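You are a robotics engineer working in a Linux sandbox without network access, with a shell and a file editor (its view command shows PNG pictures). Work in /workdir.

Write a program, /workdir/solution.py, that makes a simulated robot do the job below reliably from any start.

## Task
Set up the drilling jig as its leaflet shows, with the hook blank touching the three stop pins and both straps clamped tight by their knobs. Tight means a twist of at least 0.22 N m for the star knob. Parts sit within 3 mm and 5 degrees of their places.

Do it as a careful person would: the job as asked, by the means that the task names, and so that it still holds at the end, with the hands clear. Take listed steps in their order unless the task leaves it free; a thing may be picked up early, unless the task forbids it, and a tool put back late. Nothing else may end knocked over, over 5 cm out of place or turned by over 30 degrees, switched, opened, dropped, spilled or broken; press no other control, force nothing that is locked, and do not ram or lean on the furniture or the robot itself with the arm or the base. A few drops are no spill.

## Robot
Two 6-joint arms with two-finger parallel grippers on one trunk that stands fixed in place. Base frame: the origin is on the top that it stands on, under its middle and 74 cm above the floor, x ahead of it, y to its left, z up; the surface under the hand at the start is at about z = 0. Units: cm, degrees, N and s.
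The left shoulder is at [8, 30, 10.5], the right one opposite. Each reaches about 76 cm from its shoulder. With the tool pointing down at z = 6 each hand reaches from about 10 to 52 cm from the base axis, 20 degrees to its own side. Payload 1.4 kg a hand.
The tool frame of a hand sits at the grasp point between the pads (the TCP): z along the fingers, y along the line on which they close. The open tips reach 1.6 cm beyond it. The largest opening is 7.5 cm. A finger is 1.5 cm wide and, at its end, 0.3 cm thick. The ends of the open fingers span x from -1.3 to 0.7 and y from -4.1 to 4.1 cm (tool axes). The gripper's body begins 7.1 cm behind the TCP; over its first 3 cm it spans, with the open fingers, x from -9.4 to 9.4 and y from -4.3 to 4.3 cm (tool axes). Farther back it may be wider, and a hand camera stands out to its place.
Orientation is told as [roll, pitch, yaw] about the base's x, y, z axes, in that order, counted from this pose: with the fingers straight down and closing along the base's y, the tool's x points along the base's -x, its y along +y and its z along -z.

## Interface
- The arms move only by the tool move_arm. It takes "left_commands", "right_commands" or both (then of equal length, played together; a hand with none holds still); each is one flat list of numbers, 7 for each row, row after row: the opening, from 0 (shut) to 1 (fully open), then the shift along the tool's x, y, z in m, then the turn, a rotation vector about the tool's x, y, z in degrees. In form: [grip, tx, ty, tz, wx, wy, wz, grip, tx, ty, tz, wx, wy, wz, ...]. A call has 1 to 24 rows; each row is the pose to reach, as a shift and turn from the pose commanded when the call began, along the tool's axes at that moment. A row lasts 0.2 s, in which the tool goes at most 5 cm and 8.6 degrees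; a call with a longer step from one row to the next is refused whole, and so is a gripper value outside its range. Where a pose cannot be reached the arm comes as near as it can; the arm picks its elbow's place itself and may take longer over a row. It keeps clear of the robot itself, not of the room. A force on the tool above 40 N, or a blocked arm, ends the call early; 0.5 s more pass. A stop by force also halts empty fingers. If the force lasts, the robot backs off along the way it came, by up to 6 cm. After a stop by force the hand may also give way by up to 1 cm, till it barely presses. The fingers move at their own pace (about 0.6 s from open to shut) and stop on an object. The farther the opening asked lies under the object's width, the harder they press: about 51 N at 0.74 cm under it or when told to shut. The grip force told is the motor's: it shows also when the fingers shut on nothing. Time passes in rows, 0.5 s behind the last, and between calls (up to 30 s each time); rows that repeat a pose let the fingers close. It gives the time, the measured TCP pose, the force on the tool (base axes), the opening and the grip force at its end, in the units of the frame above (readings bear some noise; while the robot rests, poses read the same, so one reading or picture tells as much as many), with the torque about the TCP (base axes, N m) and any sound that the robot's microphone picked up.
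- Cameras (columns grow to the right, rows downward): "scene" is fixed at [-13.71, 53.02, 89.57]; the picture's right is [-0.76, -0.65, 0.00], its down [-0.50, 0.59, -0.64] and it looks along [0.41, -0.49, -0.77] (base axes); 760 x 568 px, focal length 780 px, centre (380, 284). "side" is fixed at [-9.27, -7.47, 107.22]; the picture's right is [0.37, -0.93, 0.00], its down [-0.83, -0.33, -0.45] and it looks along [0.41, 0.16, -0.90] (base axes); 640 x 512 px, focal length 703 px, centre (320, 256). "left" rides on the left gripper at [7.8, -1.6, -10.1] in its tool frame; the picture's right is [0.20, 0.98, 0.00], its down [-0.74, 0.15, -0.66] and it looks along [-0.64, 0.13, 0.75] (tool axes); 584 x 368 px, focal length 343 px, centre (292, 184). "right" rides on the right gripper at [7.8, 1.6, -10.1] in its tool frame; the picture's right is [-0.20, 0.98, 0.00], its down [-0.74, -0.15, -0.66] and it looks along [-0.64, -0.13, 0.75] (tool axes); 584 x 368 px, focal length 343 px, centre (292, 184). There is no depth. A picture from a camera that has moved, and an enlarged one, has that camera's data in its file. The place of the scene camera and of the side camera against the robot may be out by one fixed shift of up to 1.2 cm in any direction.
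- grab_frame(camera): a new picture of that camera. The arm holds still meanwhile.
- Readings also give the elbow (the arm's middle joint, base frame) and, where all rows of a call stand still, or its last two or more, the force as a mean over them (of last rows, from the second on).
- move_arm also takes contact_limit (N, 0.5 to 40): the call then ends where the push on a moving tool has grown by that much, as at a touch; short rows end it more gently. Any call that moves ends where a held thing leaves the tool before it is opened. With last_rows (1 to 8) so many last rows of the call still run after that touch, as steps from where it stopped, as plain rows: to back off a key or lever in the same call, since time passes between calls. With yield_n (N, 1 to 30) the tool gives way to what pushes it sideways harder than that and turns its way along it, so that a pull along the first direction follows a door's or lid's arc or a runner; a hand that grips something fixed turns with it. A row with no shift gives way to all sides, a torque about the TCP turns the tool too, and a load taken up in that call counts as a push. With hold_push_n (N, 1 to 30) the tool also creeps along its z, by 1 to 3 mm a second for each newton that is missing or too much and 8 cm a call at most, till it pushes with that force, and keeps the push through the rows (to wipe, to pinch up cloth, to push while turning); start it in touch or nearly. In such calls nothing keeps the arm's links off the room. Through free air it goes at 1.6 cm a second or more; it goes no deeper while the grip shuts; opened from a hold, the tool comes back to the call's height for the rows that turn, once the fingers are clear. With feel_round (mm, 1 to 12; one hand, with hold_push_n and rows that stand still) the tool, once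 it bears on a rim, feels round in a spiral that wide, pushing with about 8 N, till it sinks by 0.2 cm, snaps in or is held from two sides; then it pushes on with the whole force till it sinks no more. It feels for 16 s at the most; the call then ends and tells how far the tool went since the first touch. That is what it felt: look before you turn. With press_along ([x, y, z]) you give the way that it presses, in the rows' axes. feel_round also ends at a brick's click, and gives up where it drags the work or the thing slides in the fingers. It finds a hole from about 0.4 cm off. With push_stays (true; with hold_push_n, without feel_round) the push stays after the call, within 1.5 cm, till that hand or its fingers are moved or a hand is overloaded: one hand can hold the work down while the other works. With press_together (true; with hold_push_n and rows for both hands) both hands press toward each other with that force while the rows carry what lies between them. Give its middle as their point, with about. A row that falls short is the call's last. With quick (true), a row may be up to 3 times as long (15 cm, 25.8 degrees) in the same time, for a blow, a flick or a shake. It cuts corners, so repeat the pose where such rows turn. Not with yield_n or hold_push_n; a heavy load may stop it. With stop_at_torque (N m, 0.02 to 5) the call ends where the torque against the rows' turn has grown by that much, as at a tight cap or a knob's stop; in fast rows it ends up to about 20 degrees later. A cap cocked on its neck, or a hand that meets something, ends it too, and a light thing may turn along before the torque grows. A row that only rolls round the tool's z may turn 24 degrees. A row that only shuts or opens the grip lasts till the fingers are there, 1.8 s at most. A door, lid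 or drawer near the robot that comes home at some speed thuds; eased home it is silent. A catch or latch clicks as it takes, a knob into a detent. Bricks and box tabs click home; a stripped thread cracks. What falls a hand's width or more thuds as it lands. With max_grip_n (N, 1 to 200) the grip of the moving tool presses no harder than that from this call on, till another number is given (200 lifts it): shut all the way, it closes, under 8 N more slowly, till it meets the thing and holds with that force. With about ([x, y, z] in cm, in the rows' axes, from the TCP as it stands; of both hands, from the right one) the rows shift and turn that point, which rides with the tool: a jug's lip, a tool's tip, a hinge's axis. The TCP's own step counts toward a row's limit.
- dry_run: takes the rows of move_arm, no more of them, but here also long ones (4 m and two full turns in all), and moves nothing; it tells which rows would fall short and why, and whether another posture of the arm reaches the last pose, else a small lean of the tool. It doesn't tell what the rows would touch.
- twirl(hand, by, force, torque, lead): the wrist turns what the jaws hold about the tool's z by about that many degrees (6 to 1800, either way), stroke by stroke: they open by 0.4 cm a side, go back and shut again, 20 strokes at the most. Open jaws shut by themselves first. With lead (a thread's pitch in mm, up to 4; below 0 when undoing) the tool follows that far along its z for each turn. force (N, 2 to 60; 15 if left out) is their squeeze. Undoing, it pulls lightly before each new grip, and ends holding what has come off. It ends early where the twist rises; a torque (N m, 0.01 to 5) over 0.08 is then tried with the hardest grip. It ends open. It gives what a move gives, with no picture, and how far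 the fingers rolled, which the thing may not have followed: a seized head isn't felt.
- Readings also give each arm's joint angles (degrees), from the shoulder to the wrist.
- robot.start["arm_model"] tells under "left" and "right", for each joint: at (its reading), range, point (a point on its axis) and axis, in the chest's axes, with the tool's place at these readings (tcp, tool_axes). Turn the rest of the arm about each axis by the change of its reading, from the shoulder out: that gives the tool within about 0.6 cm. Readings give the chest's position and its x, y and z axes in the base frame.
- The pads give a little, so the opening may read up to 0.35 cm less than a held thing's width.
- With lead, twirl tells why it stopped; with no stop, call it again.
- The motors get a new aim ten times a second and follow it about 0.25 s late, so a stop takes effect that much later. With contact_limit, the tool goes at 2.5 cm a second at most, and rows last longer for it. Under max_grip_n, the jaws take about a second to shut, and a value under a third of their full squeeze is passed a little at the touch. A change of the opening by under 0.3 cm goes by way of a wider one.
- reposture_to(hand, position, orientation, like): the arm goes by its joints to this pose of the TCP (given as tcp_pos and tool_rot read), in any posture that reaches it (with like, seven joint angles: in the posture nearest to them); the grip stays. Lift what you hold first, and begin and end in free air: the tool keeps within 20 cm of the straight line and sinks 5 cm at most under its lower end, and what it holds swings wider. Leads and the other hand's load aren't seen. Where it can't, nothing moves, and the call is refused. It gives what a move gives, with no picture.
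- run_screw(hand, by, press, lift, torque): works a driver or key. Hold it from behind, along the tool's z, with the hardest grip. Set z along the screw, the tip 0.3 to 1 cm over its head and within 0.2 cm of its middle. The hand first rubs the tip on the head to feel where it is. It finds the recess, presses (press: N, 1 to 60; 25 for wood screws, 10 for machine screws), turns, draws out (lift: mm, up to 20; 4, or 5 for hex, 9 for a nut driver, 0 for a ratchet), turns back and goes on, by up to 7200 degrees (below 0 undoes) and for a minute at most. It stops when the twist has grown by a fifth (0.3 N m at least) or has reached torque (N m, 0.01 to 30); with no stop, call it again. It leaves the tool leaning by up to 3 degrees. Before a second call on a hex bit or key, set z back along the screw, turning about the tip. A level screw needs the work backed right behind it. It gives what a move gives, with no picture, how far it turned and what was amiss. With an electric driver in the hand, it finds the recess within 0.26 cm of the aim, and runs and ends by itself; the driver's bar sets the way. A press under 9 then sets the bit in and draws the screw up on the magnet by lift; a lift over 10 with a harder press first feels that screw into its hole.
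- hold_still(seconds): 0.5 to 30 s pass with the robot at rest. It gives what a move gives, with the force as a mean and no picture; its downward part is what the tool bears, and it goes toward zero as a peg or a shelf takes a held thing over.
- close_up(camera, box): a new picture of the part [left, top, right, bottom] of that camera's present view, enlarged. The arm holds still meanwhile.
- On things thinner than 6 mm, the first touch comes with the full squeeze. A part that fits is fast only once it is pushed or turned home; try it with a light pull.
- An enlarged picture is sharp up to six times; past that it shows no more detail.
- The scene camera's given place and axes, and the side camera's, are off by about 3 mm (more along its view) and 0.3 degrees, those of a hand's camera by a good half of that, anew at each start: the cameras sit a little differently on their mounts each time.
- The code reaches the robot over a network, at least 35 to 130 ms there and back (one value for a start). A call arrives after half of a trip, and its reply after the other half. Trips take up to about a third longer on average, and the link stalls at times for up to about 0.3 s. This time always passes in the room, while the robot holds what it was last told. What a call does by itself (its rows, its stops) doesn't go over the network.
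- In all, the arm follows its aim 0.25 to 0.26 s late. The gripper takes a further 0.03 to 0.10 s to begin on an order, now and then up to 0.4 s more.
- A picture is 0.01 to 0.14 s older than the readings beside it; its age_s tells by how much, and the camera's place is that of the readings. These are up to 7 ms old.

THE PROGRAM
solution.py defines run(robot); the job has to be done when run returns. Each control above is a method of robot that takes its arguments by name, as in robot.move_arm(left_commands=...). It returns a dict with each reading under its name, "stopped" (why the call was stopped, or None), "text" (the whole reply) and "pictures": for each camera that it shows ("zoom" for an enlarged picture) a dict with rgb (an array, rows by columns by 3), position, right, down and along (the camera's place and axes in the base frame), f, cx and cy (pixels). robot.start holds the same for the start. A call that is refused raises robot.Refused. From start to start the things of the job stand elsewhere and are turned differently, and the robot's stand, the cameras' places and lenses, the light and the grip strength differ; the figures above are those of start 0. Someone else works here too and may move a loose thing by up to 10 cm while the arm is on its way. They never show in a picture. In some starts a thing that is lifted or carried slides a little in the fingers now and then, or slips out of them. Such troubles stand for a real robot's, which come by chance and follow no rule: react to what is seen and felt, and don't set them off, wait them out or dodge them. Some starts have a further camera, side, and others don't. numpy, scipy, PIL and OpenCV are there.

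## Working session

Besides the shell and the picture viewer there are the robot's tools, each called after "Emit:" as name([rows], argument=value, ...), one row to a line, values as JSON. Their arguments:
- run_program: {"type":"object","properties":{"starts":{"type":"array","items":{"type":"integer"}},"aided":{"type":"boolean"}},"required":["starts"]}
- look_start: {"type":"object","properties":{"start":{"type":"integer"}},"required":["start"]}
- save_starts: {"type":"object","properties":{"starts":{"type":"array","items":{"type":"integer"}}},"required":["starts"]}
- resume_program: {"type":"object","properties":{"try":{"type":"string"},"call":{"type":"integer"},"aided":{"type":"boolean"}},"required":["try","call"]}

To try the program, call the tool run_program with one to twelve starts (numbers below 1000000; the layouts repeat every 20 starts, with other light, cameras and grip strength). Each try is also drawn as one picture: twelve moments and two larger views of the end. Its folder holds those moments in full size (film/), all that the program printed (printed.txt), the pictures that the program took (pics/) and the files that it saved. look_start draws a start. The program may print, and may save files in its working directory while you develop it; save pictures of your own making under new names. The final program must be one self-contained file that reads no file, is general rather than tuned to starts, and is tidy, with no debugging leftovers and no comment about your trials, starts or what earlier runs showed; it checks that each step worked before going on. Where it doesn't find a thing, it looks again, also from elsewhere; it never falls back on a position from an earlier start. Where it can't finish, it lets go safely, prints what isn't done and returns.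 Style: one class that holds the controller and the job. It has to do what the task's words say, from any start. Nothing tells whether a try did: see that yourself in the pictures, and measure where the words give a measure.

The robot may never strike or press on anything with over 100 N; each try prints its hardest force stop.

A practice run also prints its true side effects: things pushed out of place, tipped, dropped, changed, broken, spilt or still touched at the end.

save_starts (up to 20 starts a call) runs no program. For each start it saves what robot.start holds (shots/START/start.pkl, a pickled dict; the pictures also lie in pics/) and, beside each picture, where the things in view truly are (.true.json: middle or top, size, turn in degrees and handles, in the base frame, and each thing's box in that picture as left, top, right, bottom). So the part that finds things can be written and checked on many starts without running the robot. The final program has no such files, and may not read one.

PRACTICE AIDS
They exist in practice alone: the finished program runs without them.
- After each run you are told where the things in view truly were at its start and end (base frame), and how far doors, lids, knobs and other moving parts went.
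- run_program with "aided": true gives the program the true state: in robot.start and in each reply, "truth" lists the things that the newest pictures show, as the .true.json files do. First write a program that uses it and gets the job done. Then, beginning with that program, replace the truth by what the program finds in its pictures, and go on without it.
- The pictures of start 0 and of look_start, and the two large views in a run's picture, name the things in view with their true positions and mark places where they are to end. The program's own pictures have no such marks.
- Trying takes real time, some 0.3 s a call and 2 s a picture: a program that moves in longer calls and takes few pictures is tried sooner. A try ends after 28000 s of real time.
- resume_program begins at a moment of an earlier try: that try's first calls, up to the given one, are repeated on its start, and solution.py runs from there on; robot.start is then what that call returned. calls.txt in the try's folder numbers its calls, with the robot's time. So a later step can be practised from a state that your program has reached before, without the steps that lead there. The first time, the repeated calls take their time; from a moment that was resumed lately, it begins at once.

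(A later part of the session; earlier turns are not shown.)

```bash
cd /workdir && cat src/e_plan.py src/f_handle.py
```

```text
    # ------------------------------------------------------------ choosing hand and grasp

    @staticmethod
    def grasps(kind):
        """The ways to hold a part, as poses of the tool on it, the plainest first."""
        grip, found = GRIPS[kind], []
        for lean in (0, 7, 13, 19, 25, 30, -10):
            height = grip.tip + 0.66 * np.cos(np.radians(lean)) + 0.66 * abs(np.sin(np.radians(lean)))
            for yaw in grip.yaws:
                for offset in grip.offsets:
                    tool = flat_pose(0, 0, height, yaw) @ pose(-offset * X) @ tool_pose(0, lean) @ pose(-PINCH)
                    found.append(Record(tool=tool, lean=lean, cost=(lean / 11) ** 2 + abs(offset) * 0.5))
        return sorted(found, key=lambda grasp: grasp.cost)

    def stance(self, arm, kind, frame, grasp, rise, obstacles, period, rolls=(0,)):
        """The best way for the arm to hold a part at frame with this grasp, or None.

        Its tool is the tool's pose told from frame, its spin the turn of the part that it goes with.
        """
        options, found = [], []
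        for spin in range(0, 360, period):
            for roll in rolls:
                tool = flat_pose(0, 0, 0, spin) @ grasp.tool @ pose(PINCH + Z * -abs(roll) / 25, turn(X * roll)) @ pose(-PINCH)
                high = self.posture_at(arm, lifted(frame @ tool, rise + 0.5), 1)
                low = self.posture_at(arm, lifted(frame @ tool, 0.3), 1) if slack_of(high) > 1.5 else None
                slack = min(slack_of(low), slack_of(high))
                if slack > 1.5:
                    cost = max(0, 6 - slack) * 0.4 + (low[5] / 80) ** 2 + abs(low[4]) / 30 + abs(roll) / 3
                    options.append(Record(cost=cost, tool=tool, spin=spin, posture=low))
        points = self.hand_points(arm, GRIPS[kind].width + 1.4)
        for option in sorted(options, key=lambda option: option.cost):
            if found and option.cost > min(other.cost for other in found):
                break
            gap = self.gap(arm, option.posture, points, obstacles)
            if gap > 0.12:
                option.cost += max(0, 0.7 - gap) * 4
                found.append(option)
        return min(found, key=lambda option: option.cost, default=None)

    def best_leg(self, thing, start, end, final, known):
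        """The cheapest single carry of the thing from start to end, or None. known keeps stances found."""
        grip, obstacles, best = GRIPS[thing.kind], known.setdefault("obstacles", self.obstacles(thing)), None
        for number, grasp in enumerate(self.grasps(thing.kind)):
            if best and grasp.cost > best.cost or (final and thing.kind == "knob" and grasp.lean):
                break
            for arm in self.arms:
                keys = [(arm.hand, number, frame.tobytes(), role) for frame, role in ((start, "pick"), (end, "put"))]
                if keys[0] not in known:
                    rolls = (0, 7, -7, 14, -14) if thing.kind == "block" else (0,)
                    known[keys[0]] = self.stance(arm, thing.kind, start, grasp, grip.rise, obstacles, grip.period, rolls)
                if known[keys[0]] and keys[1] not in known:
                    period = 15 if thing.kind == "knob" else grip.period
                    known[keys[1]] = self.stance(arm, thing.kind, end, grasp, grip.depth * final, obstacles, period)
                pick, put = known[keys[0]], known.get(keys[1])
                if pick and put and (best is None or grasp.cost + pick.cost + put.cost < best.cost):
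                    best = Record(arm=arm, grasp=grasp, pick=pick, put=put, end=end, final=final,
                                  cost=grasp.cost + pick.cost + put.cost)
        return best

    def free_spots(self, thing, count=5):
        """Poses where the thing can be put down between the arms, clear of all else."""
        obstacles, spots = self.obstacles(thing), []
        body = self.skins[thing.kind] * (1, 1, 0) + Z * 0.6
        yaws = (0, 45, 90, 135) if GRIPS[thing.kind].period >= 180 else (0,)
        places = sorted(((x, y) for x in range(10, 40, 2) for y in range(-14, 15, 2)),
                        key=lambda place: np.hypot(place[0] - 14, abs(place[1]) + 20))
        for x, y in places:
            if all(np.hypot(x - spot[0, 3], y - spot[1, 3]) > 3.9 for spot in spots):
                for yaw in yaws:
                    frame = self.resting(thing.shape, x, y, yaw)
                    wide = np.vstack([carry(frame, body) + shift * 2.0 for shift in (X, -X, Y, -Y)])
                    if tilt_of(frame) < 0.1 and gap_to(obstacles, wide) > 0.5 and self.edge_distance(frame) > 2:
                        spots.append(frame)
            if len({spot[:2, 3].tobytes() for spot in spots}) >= count:
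                break
        return spots

    def edge_distance(self, frame):
        place = carry(inverse(self.board.frame), frame[:3, 3])
        return abs(max(abs(place[0] - 12.25) - 26, abs(place[1]) - 43))

    def resting(self, shape, x, y, yaw):
        """How a part lies at this place: on the board, on the table, or aslant across the board's edge."""
        place = carry(inverse(self.board.frame), (x, y, 0))[:2] - (12.25, 0)
        axis = np.argmax(np.abs(place) - (26, 43))
        beyond, outward = abs(place[axis]) - (26, 43)[axis], self.board.frame[:3, axis] * np.sign(place[axis])
        corners = np.vstack(shape.corners)
        extent = (corners[corners[:, 2] < 0.2] @ turn(Z * yaw).T @ outward).max()
        if beyond <= 0 or beyond >= extent or extent < 1.5:
            return flat_pose(x, y, BOARD_TOP * (beyond <= 0), yaw)
        slope = np.arcsin(min(BOARD_TOP / (beyond + extent), 0.5))
        return pose((x, y, BOARD_TOP - beyond * np.tan(slope)), turn(cross(Z, outward) * np.degrees(slope)) @ turn(Z * yaw))

    def plan(self, thing, goal):
        """The next carry of the thing: to its goal, or to a spot from where a hand can take it there."""
        known = {}
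        best = self.best_leg(thing, thing.frame, goal, True, known)
        least = best.cost if best else np.inf
        for spot in self.free_spots(thing) if least > 7 else []:
            second = self.best_leg(thing, spot, goal, True, known)
            first = second and second.cost + 5 < least and self.best_leg(thing, thing.frame, spot, False, known)
            if first and first.cost + second.cost + 5 < least:
                best, least = first, first.cost + second.cost + 5
        if best is None:
            raise Trouble(f"no hand can take the {thing.kind} to its place")
        return best

    # ------------------------------------------------------------ the scene

    def lay_out(self, frame):
        """Sets down the board, the plate and the parts that have rests on the board."""
        self.board = Record(kind="board", shape=board_shape(), frame=frame)
        self.plate = Record(kind="plate", shape=plate_shape(), frame=frame)
        pole = new_shape(1)
        add_cylinder(pole, 0, 0, 6, 0, 90, 0)
        self.fixtures = [Record(shape=room_shape(), frame=frame), Record(shape=pole, frame=np.eye(4))]
        self.things = [self.board, self.plate]
        for kind, places, height, yaw in [("pin", PIN_RESTS, BOARD_TOP, 0), ("template", [TEMPLATE_REST], 2.2, 0),
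                                          ("strap", STRAP_RESTS, 2.2, 90), ("knob", KNOB_RESTS, 2.0, 0)]:
            for x, y in places:
                self.add_part(kind, frame @ flat_pose(x, y, height, yaw))

    def add_part(self, kind, frame):
        self.things.append(Record(kind=kind, shape=self.shapes[kind], frame=frame, placed=False))
        return self.things[-1]

    def on_plate(self, x, y, z=PLATE_TOP):
        return self.plate.frame @ flat_pose(x, y, z)

    # ------------------------------------------------------------ handling parts

    def set_opening(self, arm, opening):
        self.send(arm, [arm.aim], opening)

    def relax(self, arm):
        """Takes the aim back to where the arm is, so that it no longer pushes."""
        self.send(arm, [arm.posture])

    def press(self, arm, force, way=-Z, rows=2, **options):
        """Pushes along a way with this force, the rows standing still."""
        along = self.tool(arm)[:3, :3].T @ way
        reply = self.send(arm, [arm.aim] * rows, hold_push_n=force, press_along=[float(value) for value in along], **options)
        arm.aim = arm.posture
        return reply

    def fit_held(self, arm, view, play=1.0):
        """Fits the held part's pose in the hand. It can slide along the pads and pivot between them."""
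        thing = arm.held
        lever = np.radians(np.cross(np.eye(3), thing.hold[:3, 3] - PINCH)).T
        carried = np.block([[np.eye(3), lever], [np.zeros((3, 3)), np.eye(3)]])
        doubt = carried @ np.linalg.inv(spread((0.06 * play, 0.05, 0.06 * play), (0.6, 1.2 * play, 0.6))) @ carried.T
        tool, model = view.tool, Record(shape=thing.shape, frame=thing.hold)
        others = [Record(shape=other.shape, frame=inverse(tool) @ other.frame) for other in self.things if other is not thing]
        self.place_view(arm, view, np.eye(4))
        result = fit(view, [model], others + [model], {0: (thing.hold, np.linalg.inv(doubt))}, None,
                     (3, 1.5, 0.8) if play <= 1 else (8, 5, 3, 1.5, 0.8))
        self.place_view(arm, view, tool)
        return Record(hold=model.frame, support=result.share[0], shown=result.amount[0], cost=result.cost)

    def watch(self, arm, loose=()):
        """Looks at the surroundings and at the part in the hand."""
        view = self.look(arm, loose)
        found = self.fit_held(arm, view)
        arm.held.hold, arm.held.support = found.hold, found.support
        arm.held.frame = view.tool @ found.hold
        return view

    def pick(self, leg, thing):
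        arm, grip = leg.arm, GRIPS[thing.kind]
        self.park(self.other(arm))
        over = np.vstack(thing.shape.corners)[:, 2].max() - grip.tip + 0.6
        lying = spread((0.3, 0.3, 0.03), (0.4, 0.4, 4)) if tilt_of(thing.frame) < 3 else spread(0.3, 4)
        self.travel(arm, lifted(thing.frame @ leg.pick.tool, over + 1.5), grip.width + 1.6)
        self.look(arm, [(thing, lying)])
        self.shift(arm, lifted(thing.frame @ leg.pick.tool, over))
        self.look(arm, [(thing, lying)])
        self.settle(arm, lifted(thing.frame @ leg.pick.tool, over), 0.12, 0.3)
        self.shift(arm, thing.frame @ leg.pick.tool)
        self.look(arm, [(thing, lying)])
        self.settle(arm, thing.frame @ leg.pick.tool, 0.08, 0.1)
        self.set_opening(arm, 0)
        if abs(arm.width - grip.width) > 0.6:
            raise Trouble(f"the fingers did not close on the {thing.kind}")
        view = self.look(arm, [(thing, spread((0.2, 0.2, 0.04), (1.5, 1.5, 3)))])
        thing.frame = thing.frame @ flat_pose(0, 0, 0, leg.pick.spin)
        arm.held, thing.hold = thing, inverse(view.tool) @ thing.frame
        self.shift(arm, lifted(self.tool(arm), grip.rise + 0.8))
        self.forget_play(arm, 0.3)
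        self.watch(arm)

    def hover(self, arm, frame, tolerance=0.05):
        """Brings the held part to rest at frame, by eye."""
        for _ in range(4):
            self.watch(arm)
            miss = step_between(arm.held.frame, frame)
            if np.linalg.norm(miss[:2]) < tolerance * 1.3 and abs(miss[2]) < 0.2 and np.linalg.norm(miss[3:]) < 1:
                return
            self.settle(arm, frame @ inverse(arm.held.hold), tolerance, 0.15)

    def let_go(self, arm, extra=1.2):
        thing = arm.held
        thing.frame = self.tool(arm) @ thing.hold
        self.relax(arm)
        self.set_opening(arm, arm.width + extra)
        arm.held = None
        self.forget_play(arm, 0.3)
        self.shift(arm, lifted(self.tool(arm), np.vstack(thing.shape.corners)[:, 2].max() - GRIPS[thing.kind].tip + 1.2))
```

```bash
cd /workdir && cat devlog.py devtruth.py exp2.py dev.py ov.py lay.py t9.py
```

```text
import pickle,time,traceback
class Rob:
    def __init__(s,r): s.r=r; s.start=r.start; s.Refused=r.Refused; s.n=0; s.pic=0; s.t=0; s.truth=r.start.get('truth'); s.last=None
    def __getattr__(s,name):
        def call(**kw):
            rep=getattr(s.r,name)(**kw); s.n+=1; s.t=rep.get('t',s.t); s.last=rep
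            if rep.get('truth'): s.truth=rep['truth']
            if name in('grab_frame','close_up'): s.pic+=1
            if rep.get('stopped') or any(w in rep.get('text','') for w in('reach','leant','sound','heard')) or 'hold_push_n' in kw or name=='twirl':
                print('   !',s.n,name,{k:v for k,v in kw.items() if 'commands' not in k},[l for l in rep['text'].split('\n') if not l.startswith(('left_','right_','chest','t:'))],rep.get('stopped'))
            return rep
        return call
def f2(a): return '['+' '.join('%.2f'%x for x in np.ravel(a))+']'
class Dev(JigJob):
    LOG=[]; quiet=False
    def say(s,*a): print('%d|%.0fs'%(s.robot.n,s.robot.t),*a)
    def snap(s,tag,arm,view):
        s.LOG.append(dict(tag=tag,pic=s.robot.pic,n=s.robot.n,hand=arm.hand if arm else None,frame=view.frame,f=view.f,centre=view.centre,tool=getattr(view,'tool',None),width=arm.width if arm else 0,mount=arm.mount if arm else None,
            posture=arm.posture if arm else None,things=[(t.kind,t.frame,any(t is a.held for a in s.arms),getattr(t,'hold',None)) for t in s.things]))
    def look(s,arm,loose=(),view=None):
        e=s.tool(arm); fr=[t.frame for t,_ in loose]; t0=time.process_time(); v=super().look(arm,loose,view); r=v.result
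        if not s.quiet or not v.sure: s.say(' look',s.robot.pic,arm.hand[0],'sure' if v.sure else 'UNSURE','%.2f/%d c%.0f'%(r.total,r.amount.sum(),r.cost),'d',f2(step_between(e,v.tool)),*['%s %.2f/%d %s'%(t.kind,t.support,t.shown,f2(step_between(f,t.frame))) for (t,_),f in zip(loose,fr)],'%.1fs'%(time.process_time()-t0))
        s.snap('look',arm,v); return v
    def fit_held(s,arm,view,play=1.0):
        r=super().fit_held(arm,view,play)
        if not s.quiet: s.say('   held p%g %.2f/%d'%(play,r.support,r.shown),'d',f2(step_between(arm.held.hold,r.hold)),'y %.2f'%r.hold[1,3],'w',arm.width)
        return r
    def settle(s,arm,tool,*a,**k):
        n=s.robot.n; m=step_between(s.tool(arm),tool); super().settle(arm,tool,*a,**k)
        if not s.quiet: s.say('   settle',s.robot.n-n,f2(m),'->',f2(step_between(s.tool(arm),tool)))
    def true_of(s,thing):
        N={'pin':'stop pin','blank':'hook blank','template':'drilling template','small bush':'small drill bush','large bush':'large drill bush','block':'heel block','strap':'clamp strap','knob':'star knob'}[thing.kind]
        c=[t for t in s.robot.truth or [] if t['name']==N]
        if not c: return None
        t=min(c,key=lambda t:np.linalg.norm(np.array(t['centre'][:2])-thing.frame[:2,3])); return t['centre'],t['yaw'],t['tilt'],t['foot_top_z']
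    def dump(s): pickle.dump(s.LOG,open('log.pkl','wb'))
KINDS={'hook blank':('blank',90,.95),'small drill bush':('small bush',0,0),'large drill bush':('large bush',0,0),'heel block':('block',90,0)}
def world_from_truth(job,T):
    b=[t for t in T if 'template' in t['name']][0]['centre']
    job.lay_out(flat_pose(b[0]-9.75,b[1]-26.5,0))
    for t in T:
        if t['name'] in KINDS:
            k,y,_=KINDS[t['name']]; job.add_part(k,job.resting(job.shapes[k],*t['centre'][:2],t['yaw']+y))
    job.choose_rests()
def goals(job):
    G=[('pin',job.on_plate(*h,BOARD_TOP)) for h in PIN_HOLES]+[('blank',job.on_plate(BLANK_X,0)),('template',job.on_plate(TEMPLATE_X,0,4.6))]
    G+=[(k,job.on_plate(TEMPLATE_X+x,y,4.6)) for k,(x,y,r) in BUSH_HOLES.items()]
    G+=[('block',job.on_plate(BLOCK_X,y)) for x,y in STUDS]+[('strap',job.on_plate(x,y,5.22)) for x,y in STUDS]+[('knob',job.on_plate(x,y,6.2)) for x,y in STUDS]
    return G
def survey(j):
    for arm in j.arms: j.calibrate_camera(arm); print('mount',f2(step_between(camera_mount(arm.side),arm.mount)))
    for arm in j.arms: j.look(arm)
def run(robot):
    R=Rob(robot); j=Dev(R); world_from_truth(j,R.truth)
    try:
        survey(j)
        for num,(k,g) in enumerate(goals(j)[:5]):
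            c=[t for t in j.things if t.kind==k and not t.placed]; th=min(c,key=lambda t:t.frame[1,3]); grip=GRIPS[k]
            leg=j.plan(th,g); arm=leg.arm; j.say('==',k,arm.hand,leg.grasp.lean,'%.1f'%leg.cost,leg.final)
            j.pick(leg,th); j.say('picked',f2(th.hold[:3,3]),j.true_of(th))
            if k=='blank': g=g@pose((0.25,-0.25,0))
            g=g@flat_pose(0,0,0,leg.put.spin); entry=lifted(g,grip.depth)
            j.travel(arm,lifted(entry,1.0)@inverse(th.hold))
            off=np.r_[[0,0.2,-0.3,0,0][num]*np.array([.7,.7,0]),0,0,0]
            j.hover(arm,nudged(lifted(entry,0.35),off))
            def st(tag): j.say(tag,f2(step_between(g,j.tool(arm)@th.hold)),'F',arm.force,arm.torque,arm.width)
            st('hover')
            j.shift(arm,nudged(lifted(entry,-0.5),off)@inverse(th.hold),pace=0.3,free=False); st('entered')
            j.watch(arm); st('seen')
            if grip.depth and (j.tool(arm)@th.hold)[2,3]>entry[2,3]-0.25:
                j.press(arm,10,feel_round=4); st('felt'); j.watch(arm); st('seen')
            elif grip.depth:
                j.shift(arm,lifted(j.tool(arm),-(grip.depth-0.5+0.5)),pace=0.4,free=False); st('down'); j.watch(arm); st('seen')
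            if k=='blank':
                for d in ((-.25,0,0),(-.25,0,0),(0,.25,0),(0,.25,0)):
                    j.shift(arm,nudged(j.tool(arm),np.r_[d,0,0,0]),pace=0.2,free=False); j.watch(arm); st('push')
            j.let_go(arm); j.look(arm,[(th,spread((.2,.2,.1),2))]); j.say('result',f2(step_between(g,th.frame)),j.true_of(th)); th.placed=True
    except Exception: traceback.print_exc(file=sys.stdout)
    j.dump()
import sys
import pickle,sys,time,glob,json,os
from PIL import Image, ImageDraw
def mont(ims,cols,fn,labels=None):
    w=max(i.shape[1] for i in ims); h=max(i.shape[0] for i in ims)
    W=Image.new('RGB',(w*cols,h*((len(ims)+cols-1)//cols))); D=ImageDraw.Draw(W)
    for i,im in enumerate(ims):
        W.paste(Image.fromarray(np.ascontiguousarray(im)),((i%cols)*w,(i//cols)*h))
        if labels: D.text(((i%cols)*w+3,(i//cols)*h+3),str(labels[i]),fill=(255,255,0))
    W.save(fn)
def start(s): return pickle.load(open(f'/workdir/shots/{s}/start.pkl','rb'))
def reading(r,h): return pose(r[h+'_tcp_pos'],Rotation.from_euler('xyz',r[h+'_tool_rot'],degrees=True).as_matrix()@FINGERS_DOWN)
def bright(rgb,s=1,gam=0.7): return cv2.resize((255*(np.asarray(rgb,float)/255)**gam).astype(np.uint8),None,fx=s,fy=s,interpolation=cv2.INTER_CUBIC)
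def overlay(view,targets,things,s=2,gam=0.7):
    e=visible_edges(view,targets,things); im=bright(view.rgb,s,gam)
    for (u,v) in (e.pixels+.5)*s-.5: cv2.circle(im,(int(round(u*16)),int(round(v*16))),10,(0,255,0),-1,cv2.LINE_AA,4)
    return im
import glob
exec(''.join(open(f).read() for f in sorted(glob.glob('/workdir/src/*.py'))+['/workdir/dev.py']))
SH=part_shapes(); SH['board']=board_shape(); SH['plate']=plate_shape(); FG={s:finger_shape(s) for s in(-1,1)}
def picfile(run,n): return sorted((f for f in glob.glob(f'/workdir/runs/{run}/pics/*.png') if not os.path.basename(f).startswith('000_')),key=lambda f:int(os.path.basename(f).split('_')[0]))[n-1]
def load(run,e):
    rgb=np.array(Image.open(picfile(run,e['pic'])).convert('RGB')); F=e['frame']
    v=view_of(dict(rgb=rgb,f=e['f'],cx=e['centre'][0]+.5,cy=e['centre'][1]+.5,position=F[:3,3],right=F[:3,0],down=F[:3,1],along=F[:3,2]))
    if e['hand']: v.tool=e['tool']; v.blinds=[(Record(solids=palm_shape(1).solids[:1]),e['tool'],.1)]+[(FG[s],e['tool']@pose(Y*s*e['width']/2),.1) for s in(-1,1)]
    T=[Record(kind=k,shape=SH[k],frame=e['tool']@hold if held and e['hand'] else f) for k,f,held,hold in e['things']]
    return v,T
if __name__=='__main__':
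    run=sys.argv[1]; L=pickle.load(open(f'/workdir/runs/{run}/log.pkl','rb')); ims=[]; lab=[]; raw='raw' in sys.argv
    N=[int(a) for a in sys.argv[2:] if a.isdigit()]; sc=1.5 if len(N)<=4 else 1
    for n in N:
        E=[e for e in L if e['pic']==n]
        if E and not raw: v,T=load(run,E[-1]); ims.append(overlay(v,T,T,sc))
        else: ims.append(bright(np.array(Image.open(picfile(run,n)).convert('RGB')),sc))
        lab.append(n)
    mont(ims,2 if len(N)<=4 else 3,'/workdir/tmp/a.png',lab)
import json,pickle,glob,numpy as np
def truth(s):
    out={}
    for f in sorted(glob.glob(f'shots/{s}/pics/*.true.json')):
        for t in json.load(open(f))['things']:
            out[(t['name'],tuple(t['centre']))]=t
    return list(out.values())
if __name__=='__main__':
  for s in range(20):
    T=truth(s); st=pickle.load(open(f'shots/{s}/start.pkl','rb'))
    g=lambda n:[(*t['centre'],t['yaw'],t['tilt']) for t in T if t['name']==n]
    print(s,'plate',[x[:2] for x in g('jig plate')],'blank',g('hook blank'),'sb',[x[:3] for x in g('small drill bush')],'lb',[x[:3] for x in g('large drill bush')],'blk',g('heel block'),'cams',list(st['pictures']),np.round(st['pictures']['scene']['position']),round(st['pictures']['scene']['f']), st['left_tcp_pos'],st['right_tcp_pos'])
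import glob
exec(''.join(open(f).read() for f in sorted(glob.glob('src/*.py'))+['dev.py','devtruth.py']))
from lay import truth
for s in map(int,sys.argv[1:]):
    t0=time.time(); job=JigJob(Record(start=start(s))); world_from_truth(job,truth(s)); out=[]
    for k,g in goals(job):
        c=[t for t in job.things if t.kind==k and not t.placed]; th=min(c,key=lambda t:t.frame[1,3]); txt=k+':'
        for i in range(3):
            t=time.time()
            try: leg=job.plan(th,g)
            except Trouble as e: txt+=' FAIL'; break
            txt+=' %s l%d c%.1f'%(leg.arm.hand[0],leg.grasp.lean,leg.cost)+('' if leg.final else '->%s'%leg.end[:2,3])+('(%.0fs)'%(time.time()-t) if time.time()-t>2 else '')
            th.frame=leg.end
            if leg.final: break
        th.frame=g; th.placed=True; out.append(txt)
    print(s,[int(a.rest[0]) for a in job.arms],'%.0fs'%(time.time()-t0),' | '.join(out))
```

```bash
cd /workdir && cat runs/007_start0/printed.txt | cut -c1-220 | head -150
```

```text
mount [0.18 0.17 0.06 0.10 0.29 -0.22]
mount [0.13 -0.03 -0.19 -0.22 -0.05 0.26]
3|0s  look 3 l sure 0.88/453 c0 d [-0.03 -0.16 0.19 -0.60 -0.33 0.66] 1.3s
4|0s  look 4 r sure 0.86/637 c2 d [-0.01 0.13 0.15 1.36 2.09 -1.28] 1.5s
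4|0s == pin left 0 0.0 True
7|11s  look 5 l sure 0.73/867 c2 d [-0.09 0.15 -0.09 0.02 -0.41 0.02] pin 0.64/29 [-0.01 0.03 -0.00 -0.03 -0.01 -0.00] 0.1s
9|12s  look 6 l sure 0.73/858 c2 d [0.02 0.04 0.03 0.06 -0.06 0.05] pin 0.60/32 [-0.01 0.00 0.00 -0.09 -0.02 -0.00] 0.1s
10|13s    settle 1 [-0.02 0.14 -0.20 0.30 0.45 0.18] -> [0.04 0.07 0.08 -0.21 -0.25 -0.02]
12|14s  look 7 l sure 0.76/728 c5 d [0.03 -0.07 -0.02 0.04 -0.04 -0.21] pin 0.71/38 [0.01 -0.02 0.00 0.00 -0.04 0.01] 0.1s
14|16s    settle 2 [-0.05 0.10 -0.01 0.02 0.18 0.02] -> [0.00 0.02 0.05 -0.04 -0.01 0.02]
16|17s  look 8 l sure 0.76/734 c2 d [-0.02 -0.01 0.00 0.06 -0.05 -0.08] pin 0.92/7 [-0.02 -0.01 0.00 0.09 -0.17 0.00] 0.1s
18|19s  look 9 l sure 0.74/842 c1 d [0.01 -0.05 0.00 -0.04 -0.08 -0.01] 0.1s
18|19s    held p1 0.82/21 d [0.04 -0.03 0.00 0.14 0.47 0.00] y -0.01 w 0.88
18|19s picked [-0.11 -0.01 4.07] ([26.0, 22.5, 5.7], -90.0, 1, [3.4, 7.9])
20|24s  look 10 l sure 0.82/552 c7 d [0.07 0.05 -0.55 0.50 0.17 0.07] 0.1s
20|24s    held p1 0.67/21 d [-0.02 -0.01 -0.00 0.04 -0.23 0.00] y -0.02 w 0.88
26|29s    settle 6 [-0.16 -0.12 -0.27 0.25 0.31 -0.48] -> [-0.02 0.02 0.02 -0.23 0.16 0.13]
27|29s  look 11 l sure 0.82/545 c1 d [-0.01 -0.03 -0.05 -0.08 -0.02 -0.06] 0.1s
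27|29s    held p1 0.59/20 d [-0.01 0.01 -0.00 -0.06 -0.14 -0.00] y -0.01 w 0.88
27|29s hover [0.03 -0.04 1.79 0.08 -0.29 -0.18] F [-1.4  1.8 -1.1] [-0.01  0.01  0.01] 0.88
28|30s entered [0.21 -0.25 1.56 -0.46 -0.47 -0.09] F [ 2.  -3.3  5.5] [ 0.03 -0.03 -0.02] 0.88
29|30s  look 12 l sure 0.82/542 c3 d [-0.04 -0.01 0.03 0.04 -0.11 -0.09] 0.1s
29|30s    held p1 0.67/21 d [-0.01 0.01 -0.00 -0.06 -0.09 -0.00] y -0.00 w 0.88
29|30s seen [0.19 -0.26 1.58 -0.49 -0.62 -0.15] F [ 2.  -3.3  5.5] [ 0.03 -0.03 -0.02] 0.88
   ! 30 move_arm {'hold_push_n': 10, 'press_along': [0.00889828350777033, -0.0057612700520382545, 0.9999438125804884], 'feel_round': 4} ["left joints allow a turn about the tool's z of: [110.0, -120.0]", 'the left tool w
30|48s felt [0.13 -0.31 1.51 -0.96 -0.19 -0.55] F [-0.8  2.4 10.5] [-0.02 -0.04  0.06] 0.88
31|48s  look 13 l sure 0.82/525 c7 d [0.06 0.05 0.07 -0.03 -0.11 0.18] 0.1s
31|48s    held p1 0.67/21 d [-0.00 -0.00 0.00 0.01 -0.01 0.00] y -0.00 w 0.88
31|48s seen [0.19 -0.27 1.56 -0.98 -0.28 -0.42] F [-0.8  2.4 10.5] [-0.02 -0.04  0.06] 0.88
35|52s  look 14 l sure 0.74/568 c5 d [0.05 -0.10 -0.11 -0.12 -0.05 0.03] pin 0.17/52 [0.18 0.10 0.01 -1.46 1.25 -0.02] 0.1s
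35|52s result [0.37 -0.17 1.57 -2.44 0.97 -0.43] ([25.8, 1.8, 3.3], -162.0, 90, [2.7, 3.9])
35|52s == pin left 0 0.0 True
38|59s  look 15 l sure 0.76/609 c3 d [-0.07 -0.07 0.07 -0.01 0.06 -0.10] pin 0.60/28 [-0.01 -0.02 0.00 0.03 -0.01 -0.00] 0.1s
40|60s  look 16 l sure 0.77/554 c2 d [-0.06 0.02 0.01 0.12 0.08 0.03] pin 0.62/32 [-0.01 0.01 -0.00 -0.06 -0.02 -0.00] 0.1s
43|63s    settle 3 [0.06 -0.02 -0.01 -0.46 -0.00 -0.69] -> [0.08 -0.05 -0.00 0.14 -0.09 0.11]
45|64s  look 17 l sure 0.77/489 c1 d [-0.03 0.02 0.04 -0.02 0.06 0.06] pin 0.74/38 [0.00 -0.01 0.00 -0.05 -0.03 -0.00] 0.1s
51|69s    settle 6 [-0.17 -0.09 0.01 0.10 0.10 0.16] -> [-0.08 -0.00 -0.06 0.10 0.18 -0.13]
53|70s  look 18 l sure 0.78/444 c1 d [0.01 0.01 -0.02 0.00 0.07 -0.04] pin 0.93/8 [0.00 -0.00 -0.00 -0.35 -0.04 0.00] 0.1s
55|72s  look 19 l sure 0.78/485 c1 d [0.01 0.06 0.02 0.03 0.03 0.09] 0.1s
55|72s    held p1 0.81/22 d [0.03 0.00 0.00 0.01 0.37 0.00] y 0.00 w 0.85
55|72s picked [0.03 0.00 4.15] ([26.1, 28.0, 5.9], -90.0, 1, [3.6, 8.1])
57|76s  look 20 l sure 0.72/858 c1 d [-0.02 0.02 0.01 0.02 0.03 0.14] 0.1s
57|76s    held p1 0.58/24 d [0.02 -0.02 -0.00 0.09 0.26 -0.00] y -0.01 w 0.85
62|81s    settle 5 [-0.09 0.14 -1.07 0.38 0.02 -0.54] -> [0.00 0.03 0.09 -0.08 -0.02 0.07]
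63|81s  look 21 l sure 0.72/821 c1 d [0.03 -0.01 -0.03 -0.01 0.05 -0.00] 0.1s
63|81s    held p1 0.65/23 d [0.00 0.01 -0.00 -0.08 0.02 0.00] y -0.01 w 0.85
63|81s hover [0.16 0.12 1.73 0.15 0.00 -0.06] F [ 1.7 -0.7 -1. ] [ 0.01 -0.03 -0.08] 0.85
64|82s entered [0.28 0.07 1.50 -0.20 -0.35 -0.07] F [ 3.1 -3.2  6.6] [ 0.01 -0.01 -0.01] 0.85
65|82s  look 22 l sure 0.72/825 c2 d [-0.04 -0.01 0.04 0.02 0.06 -0.03] 0.1s
65|82s    held p1 0.67/23 d [0.00 0.01 -0.00 -0.10 0.02 0.00] y 0.00 w 0.85
65|82s seen [0.25 0.08 1.53 -0.10 -0.37 -0.09] F [ 3.1 -3.2  6.6] [ 0.01 -0.01 -0.01] 0.85
   ! 66 move_arm {'hold_push_n': 10, 'press_along': [0.018716951292152128, -0.00623112616947497, 0.9998054054669776], 'feel_round': 4} ["left joints allow a turn about the tool's z of: [120.0, -120.0]", 'the left tool we
66|99s felt [0.25 0.02 1.46 -0.53 -0.09 -0.41] F [ 0.9 -0.8 13. ] [0.03 0.04 0.01] 0.85
67|99s  look 23 l sure 0.72/831 c7 d [0.01 0.06 0.07 0.03 -0.03 0.06] 0.1s
67|99s    held p1 0.66/23 d [0.00 0.00 -0.00 -0.05 0.02 0.00] y 0.01 w 0.85
67|99s seen [0.26 0.07 1.50 -0.44 -0.12 -0.36] F [ 0.9 -0.8 13. ] [0.03 0.04 0.01] 0.85
71|104s  look 24 l sure 0.69/908 c4 d [0.01 -0.02 -0.05 0.06 0.02 0.10] pin 0.14/50 [0.13 0.21 -0.00 -2.03 0.66 -0.00] 0.1s
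71|104s result [0.39 0.27 1.50 -2.47 0.54 -0.36] ([22.3, 11.7, 1.7], -175.0, 90, [1.0, 2.4])
71|104s == pin left 0 0.0 True
73|109s  look 25 l sure 0.86/456 c3 d [-0.07 -0.03 0.05 -0.11 -0.06 -0.09] pin 0.59/30 [-0.00 -0.04 -0.00 0.00 -0.01 -0.00] 0.1s
75|110s  look 26 l sure 0.84/465 c1 d [-0.04 0.01 0.02 -0.06 0.05 0.00] pin 0.64/31 [0.01 0.01 0.00 0.05 0.01 0.00] 0.1s
75|110s    settle 0 [-0.09 -0.01 -0.18 0.09 0.52 0.10] -> [-0.09 -0.01 -0.18 0.09 0.52 0.10]
77|112s  look 27 l sure 0.81/400 c2 d [-0.04 0.00 0.01 -0.10 0.06 0.01] pin 0.75/38 [-0.00 0.00 0.00 0.11 0.02 0.00] 0.1s
77|112s    settle 0 [0.06 0.03 0.05 0.23 0.21 -0.31] -> [0.06 0.03 0.05 0.23 0.21 -0.31]
79|113s  look 28 l sure 0.85/358 c2 d [0.01 0.02 0.01 -0.06 -0.04 0.07] pin 0.95/6 [-0.01 0.03 0.00 -0.11 -0.09 -0.00] 0.1s
81|115s  look 29 l sure 0.87/423 c1 d [-0.00 0.00 0.01 -0.03 -0.07 -0.04] 0.1s
81|115s    held p1 0.80/21 d [0.03 -0.03 0.00 0.24 0.39 0.00] y 0.01 w 0.88
81|115s picked [-0.15 0.01 4.02] ([25.8, 33.4, 5.6], -90.0, 1, [3.4, 7.9])
83|119s  look 30 l sure 0.68/1006 c4 d [0.03 0.09 0.00 0.01 -0.19 0.13] 0.1s
83|119s    held p1 0.73/21 d [0.02 -0.01 0.00 0.13 0.17 -0.00] y -0.00 w 0.88
85|121s    settle 2 [-0.42 -0.14 -0.76 0.46 0.06 -0.43] -> [-0.01 -0.02 -0.03 0.13 -0.10 0.08]
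86|121s  look 31 l sure 0.68/949 c1 d [0.03 0.02 -0.02 -0.03 -0.11 0.01] 0.1s
86|121s    held p1 0.67/21 d [0.00 0.00 -0.00 0.00 0.05 -0.00] y 0.00 w 0.88
86|121s hover [-0.17 -0.19 1.87 -0.12 0.08 -0.07] F [0.2 0.5 0. ] [ 0.02  0.01 -0.01] 0.88
87|123s entered [-0.02 -0.29 1.49 -0.22 -0.30 0.23] F [-0.6  1.2  3.7] [-0.08  0.02 -0.03] 0.88
88|123s  look 32 l sure 0.67/936 c1 d [-0.02 0.01 -0.00 -0.04 -0.00 -0.02] 0.1s
88|123s    held p1 0.72/21 d [0.01 -0.01 -0.00 0.06 0.07 -0.00] y -0.00 w 0.88
88|123s seen [-0.05 -0.28 1.49 -0.24 -0.19 0.22] F [-0.6  1.2  3.7] [-0.08  0.02 -0.03] 0.88
   ! 89 move_arm {'hold_push_n': 10, 'press_along': [0.015088146489588606, -0.003428925377309407, 0.9998802879876496], 'feel_round': 4} ["left joints allow a turn about the tool's z of: [130.0, -120.0]", 'the left tool w
89|140s felt [-0.01 -0.26 1.43 -0.47 -0.18 0.12] F [ 0.7  0.  12.2] [-0.17  0.01 -0.11] 0.88
90|140s  look 33 l sure 0.67/930 c6 d [-0.06 -0.01 0.04 -0.10 0.04 -0.16] 0.1s
90|140s    held p1 0.67/21 d [-0.01 -0.00 -0.00 0.06 -0.08 -0.00] y -0.01 w 0.88
90|140s seen [-0.05 -0.28 1.46 -0.60 -0.17 0.01] F [ 0.7  0.  12.2] [-0.17  0.01 -0.11] 0.88
94|144s  look 34 l sure 0.68/1091 c6 d [-0.04 -0.08 -0.03 -0.04 -0.06 -0.12] pin 0.45/50 [-0.05 0.27 0.00 -2.01 1.83 -0.02] 0.1s
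94|144s result [-0.10 -0.01 1.46 -2.60 1.66 0.01] ([29.8, 13.5, 3.9], -150.0, 0, [1.6, 6.1])
94|144s == blank left 0 2.1 True
96|149s  look 35 l sure 0.77/584 c4 d [-0.25 -0.19 0.01 -0.49 0.04 0.08] blank 0.91/142 [-0.01 -0.01 -0.01 0.03 0.06 0.09] 0.1s
98|150s  look 36 l sure 0.80/517 c9 d [-0.00 -0.11 0.01 0.03 -0.15 -0.29] blank 0.77/151 [-0.01 -0.04 -0.01 0.09 0.03 0.01] 0.1s
100|152s    settle 2 [0.19 -0.06 -0.14 -0.07 0.23 0.33] -> [-0.08 -0.01 -0.01 -0.16 -0.11 0.01]
102|153s  look 37 l sure 0.81/448 c4 d [0.02 0.01 -0.02 0.17 -0.12 -0.02] blank 0.74/162 [0.00 0.03 -0.02 -0.10 0.04 -0.08] 0.1s
103|154s    settle 1 [-0.10 -0.05 -0.00 -0.28 0.28 -0.06] -> [-0.05 -0.05 0.01 -0.27 0.08 -0.06]
105|156s  look 38 l sure 0.81/434 c2 d [0.00 0.01 -0.01 0.01 -0.09 0.11] blank 0.72/127 [0.05 -0.03 -0.01 0.10 0.09 0.13] 0.1s
107|157s  look 39 l sure 0.85/326 c2 d [0.02 -0.04 -0.04 -0.11 -0.05 -0.06] 0.1s
107|157s    held p1 0.75/127 d [-0.01 -0.00 0.00 -0.01 -0.00 0.05] y 0.02 w 5.46
107|157s picked [-0.20 0.02 2.01] ([34.5, 30.5, 2.8], -87.0, 1, [1.8, 3.8])
110|164s  look 40 l sure 0.65/389 c3 d [0.03 0.07 -0.03 0.17 0.03 0.25] 0.1s
110|164s    held p1 0.89/118 d [0.00 0.00 0.03 0.02 -0.04 0.03] y 0.02 w 5.46
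116|169s    settle 6 [0.06 -0.19 -0.61 0.01 0.08 -0.03] -> [-0.07 0.05 -0.15 0.04 0.11 -0.10]
117|169s  look 41 l sure 0.65/343 c3 d [-0.02 -0.08 0.02 -0.03 -0.06 -0.07] 0.1s
117|169s    held p1 0.90/127 d [0.00 0.00 0.00 -0.03 -0.05 -0.00] y 0.02 w 5.46
120|171s    settle 3 [-0.05 0.12 -0.17 0.14 0.19 -0.03] -> [0.00 0.04 -0.02 0.03 0.09 -0.03]
121|171s  look 42 l sure 0.64/346 c2 d [-0.01 -0.02 -0.00 0.06 -0.01 0.01] 0.1s
121|171s    held p1 0.90/123 d [-0.00 0.00 0.00 -0.02 -0.00 -0.01] y 0.02 w 5.46
121|171s hover [-0.00 -0.05 0.37 -0.02 -0.12 0.03] F [-1.2  1.9 -0.9] [ 0.    0.03 -0.02] 5.46
122|173s entered [0.12 -0.07 -0.05 -0.31 -0.21 0.13] F [-2.4  0.8  2.9] [0.16 0.08 0.1 ] 5.46
123|173s  look 43 l sure 0.65/324 c7 d [-0.04 -0.07 0.05 0.07 -0.05 -0.09] 0.1s
123|173s    held p1 0.90/126 d [-0.01 -0.02 -0.05 -0.06 0.55 -0.22] y 0.01 w 5.46
123|173s seen [0.08 -0.13 0.04 0.24 -0.31 0.27] F [-2.4  0.8  2.9] [0.16 0.08 0.1 ] 5.46
125|174s  look 44 l sure 0.66/326 c7 d [0.06 0.08 -0.06 0.17 0.07 0.14] 0.1s
125|174s    held p1 0.90/123 d [-0.01 0.00 0.01 0.03 -0.03 0.03] y 0.01 w 5.46
125|174s push [0.03 -0.15 0.05 0.34 -0.63 0.16] F [ 4.8 -5.1  1.8] [ 0.04  0.11 -0.02] 5.46
127|176s  look 45 l sure 0.64/338 c2 d [0.03 -0.01 -0.00 0.06 -0.00 0.04] 0.1s
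127|176s    held p1 0.90/120 d [0.00 0.01 0.04 0.06 -0.29 0.16] y 0.02 w 5.46
127|176s push [-0.04 -0.12 0.01 0.06 -0.79 -0.08] F [ 2.4 -2.4 -0.2] [-0.01  0.09 -0.01] 5.46
129|177s  look 46 l sure 0.63/357 c16 d [-0.13 -0.13 -0.00 0.02 0.09 -0.13] 0.1s
129|177s    held p1 0.89/115 d [0.00 0.00 0.00 -0.02 -0.04 0.02] y 0.02 w 5.46
129|177s push [-0.06 0.04 0.01 -0.01 -0.86 -0.48] F [ 2.5 -4.4  0.6] [0.02 0.07 0.09] 5.46
131|179s  look 47 l sure 0.63/363 c3 d [-0.03 -0.01 -0.00 0.05 0.05 -0.05] 0.1s
131|179s    held p1 0.89/113 d [0.00 0.00 -0.00 -0.02 -0.00 -0.01] y 0.02 w 5.46
131|179s push [-0.09 0.08 0.01 0.01 -0.96 -0.40] F [ 2.1 -4.8  0.5] [0.06 0.1  0.03] 5.46
135|182s  look 48 l sure 0.69/651 c2 d [-0.02 -0.03 -0.01 -0.00 -0.01 0.01] blank 0.86/137 [-0.05 -0.17 -0.02 -0.65 1.11 -0.13] 0.1s
135|182s result [-0.13 -0.09 -0.01 -0.64 0.15 -0.53] ([29.9, 3.9, 3.8], -91.0, 0, [2.8, 4.7])
135|182s == template left 0 3.0 True
138|189s  look 49 l sure 0.82/321 c2 d [-0.01 -0.09 -0.03 -0.09 0.04 -0.14] template 0.94/238 [0.01 -0.04 0.01 0.32 -0.02 0.02] 0.1s
140|191s  look 50 l sure 0.90/313 c1 d [0.03 -0.00 0.03 -0.01 -0.08 0.01] template 0.91/273 [-0.00 -0.02 0.00 -0.06 0.12 -0.06] 0.1s
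142|193s    settle 2 [0.25 -0.05 0.15 -0.21 -0.03 -0.09] -> [-0.06 0.06 -0.06 -0.12 0.05 0.11]
144|194s  look 51 l sure 0.90/302 c1 d [-0.01 0.03 -0.05 0.08 0.05 0.02] template 0.91/283 [-0.01 0.09 -0.00 -0.08 0.04 0.13] 0.1s
150|199s    settle 6 [-0.23 0.02 -0.00 0.04 0.32 0.13] -> [0.03 -0.11 0.06 -0.05 -0.18 -0.20]
152|200s  look 52 l sure 0.88/276 c1 d [-0.01 0.05 -0.03 0.07 0.04 0.06] template 0.89/257 [-0.00 -0.07 0.00 0.05 -0.31 -0.07] 0.1s
154|202s  look 53 l sure 0.83/37 c0 d [-0.00 0.01 0.01 0.01 -0.00 0.00] 0.0s
154|202s    held p1 0.86/254 d [-0.00 -0.00 0.01 0.19 0.02 0.05] y 0.01 w 5.75
154|202s picked [-0.32 0.01 1.44] ([44.4, 30.5, 3.4], -90.0, 1, [3.1, 3.8])
156|207s  look 54 l sure 0.73/446 c1 d [0.05 0.03 0.02 -0.01 -0.02 0.20] 0.1s
156|207s    held p1 0.83/256 d [-0.02 0.00 0.03 -0.10 -0.19 0.05] y 0.01 w 5.75
160|210s    settle 4 [-0.08 0.21 -0.74 0.25 0.49 0.10] -> [-0.01 -0.03 0.04 -0.05 -0.02 -0.10]
161|210s  look 55 l sure 0.70/463 c17 d [-0.14 -0.14 -0.02 -0.13 0.13 -0.30] 0.1s
161|210s    held p1 0.85/241 d [-0.00 0.00 0.01 0.11 0.06 -0.04] y 0.02 w 5.75
163|212s    settle 2 [0.11 0.09 0.07 0.00 -0.25 0.10] -> [0.01 -0.02 0.03 -0.10 -0.14 -0.01]
164|212s  look 56 l sure 0.70/500 c3 d [0.05 0.03 -0.02 0.06 -0.10 0.13] 0.1s
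164|212s    held p1 0.86/236 d [-0.00 -0.00 0.00 -0.00 0.05 -0.02] y 0.01 w 5.75
169|217s    settle 5 [-0.03 -0.05 0.04 -0.18 -0.08 -0.12] -> [0.01 0.03 0.01 -0.10 -0.07 0.08]
170|217s  look 57 l sure 0.70/496 c4 d [0.08 0.05 -0.02 0.01 -0.12 0.13] 0.1s
170|217s    held p1 0.86/235 d [0.00 0.00 -0.00 -0.01 -0.01 -0.01] y 0.01 w 5.75
171|218s    settle 1 [-0.06 -0.01 0.02 -0.13 0.03 -0.03] -> [-0.05 -0.00 0.01 -0.03 0.13 -0.03]
171|218s hover [0.05 0.00 1.44 0.03 -0.13 0.03] F [ 1.1 -1.8 -0.1] [-0.03 -0.01  0.  ] 5.75
172|219s entered [-0.02 0.05 0.64 0.06 -0.01 0.03] F [ 1.7 -2.6  1.2] [ 0.03 -0.01 -0.06] 5.75
173|219s  look 58 l sure 0.70/490 c3 d [0.01 0.05 0.03 0.12 -0.04 0.03] 0.1s
173|219s    held p1 0.85/233 d [0.01 -0.00 -0.00 -0.03 -0.04 0.02] y 0.01 w 5.75
173|219s seen [-0.02 0.10 0.66 0.10 -0.05 0.03] F [ 1.7 -2.6  1.2] [ 0.03 -0.01 -0.06] 5.75
174|221s down [0.10 0.00 0.27 -0.21 -0.45 0.02] F [ 2.2 -2.5  4.8] [ 0.   -0.09 -0.02] 5.75
```

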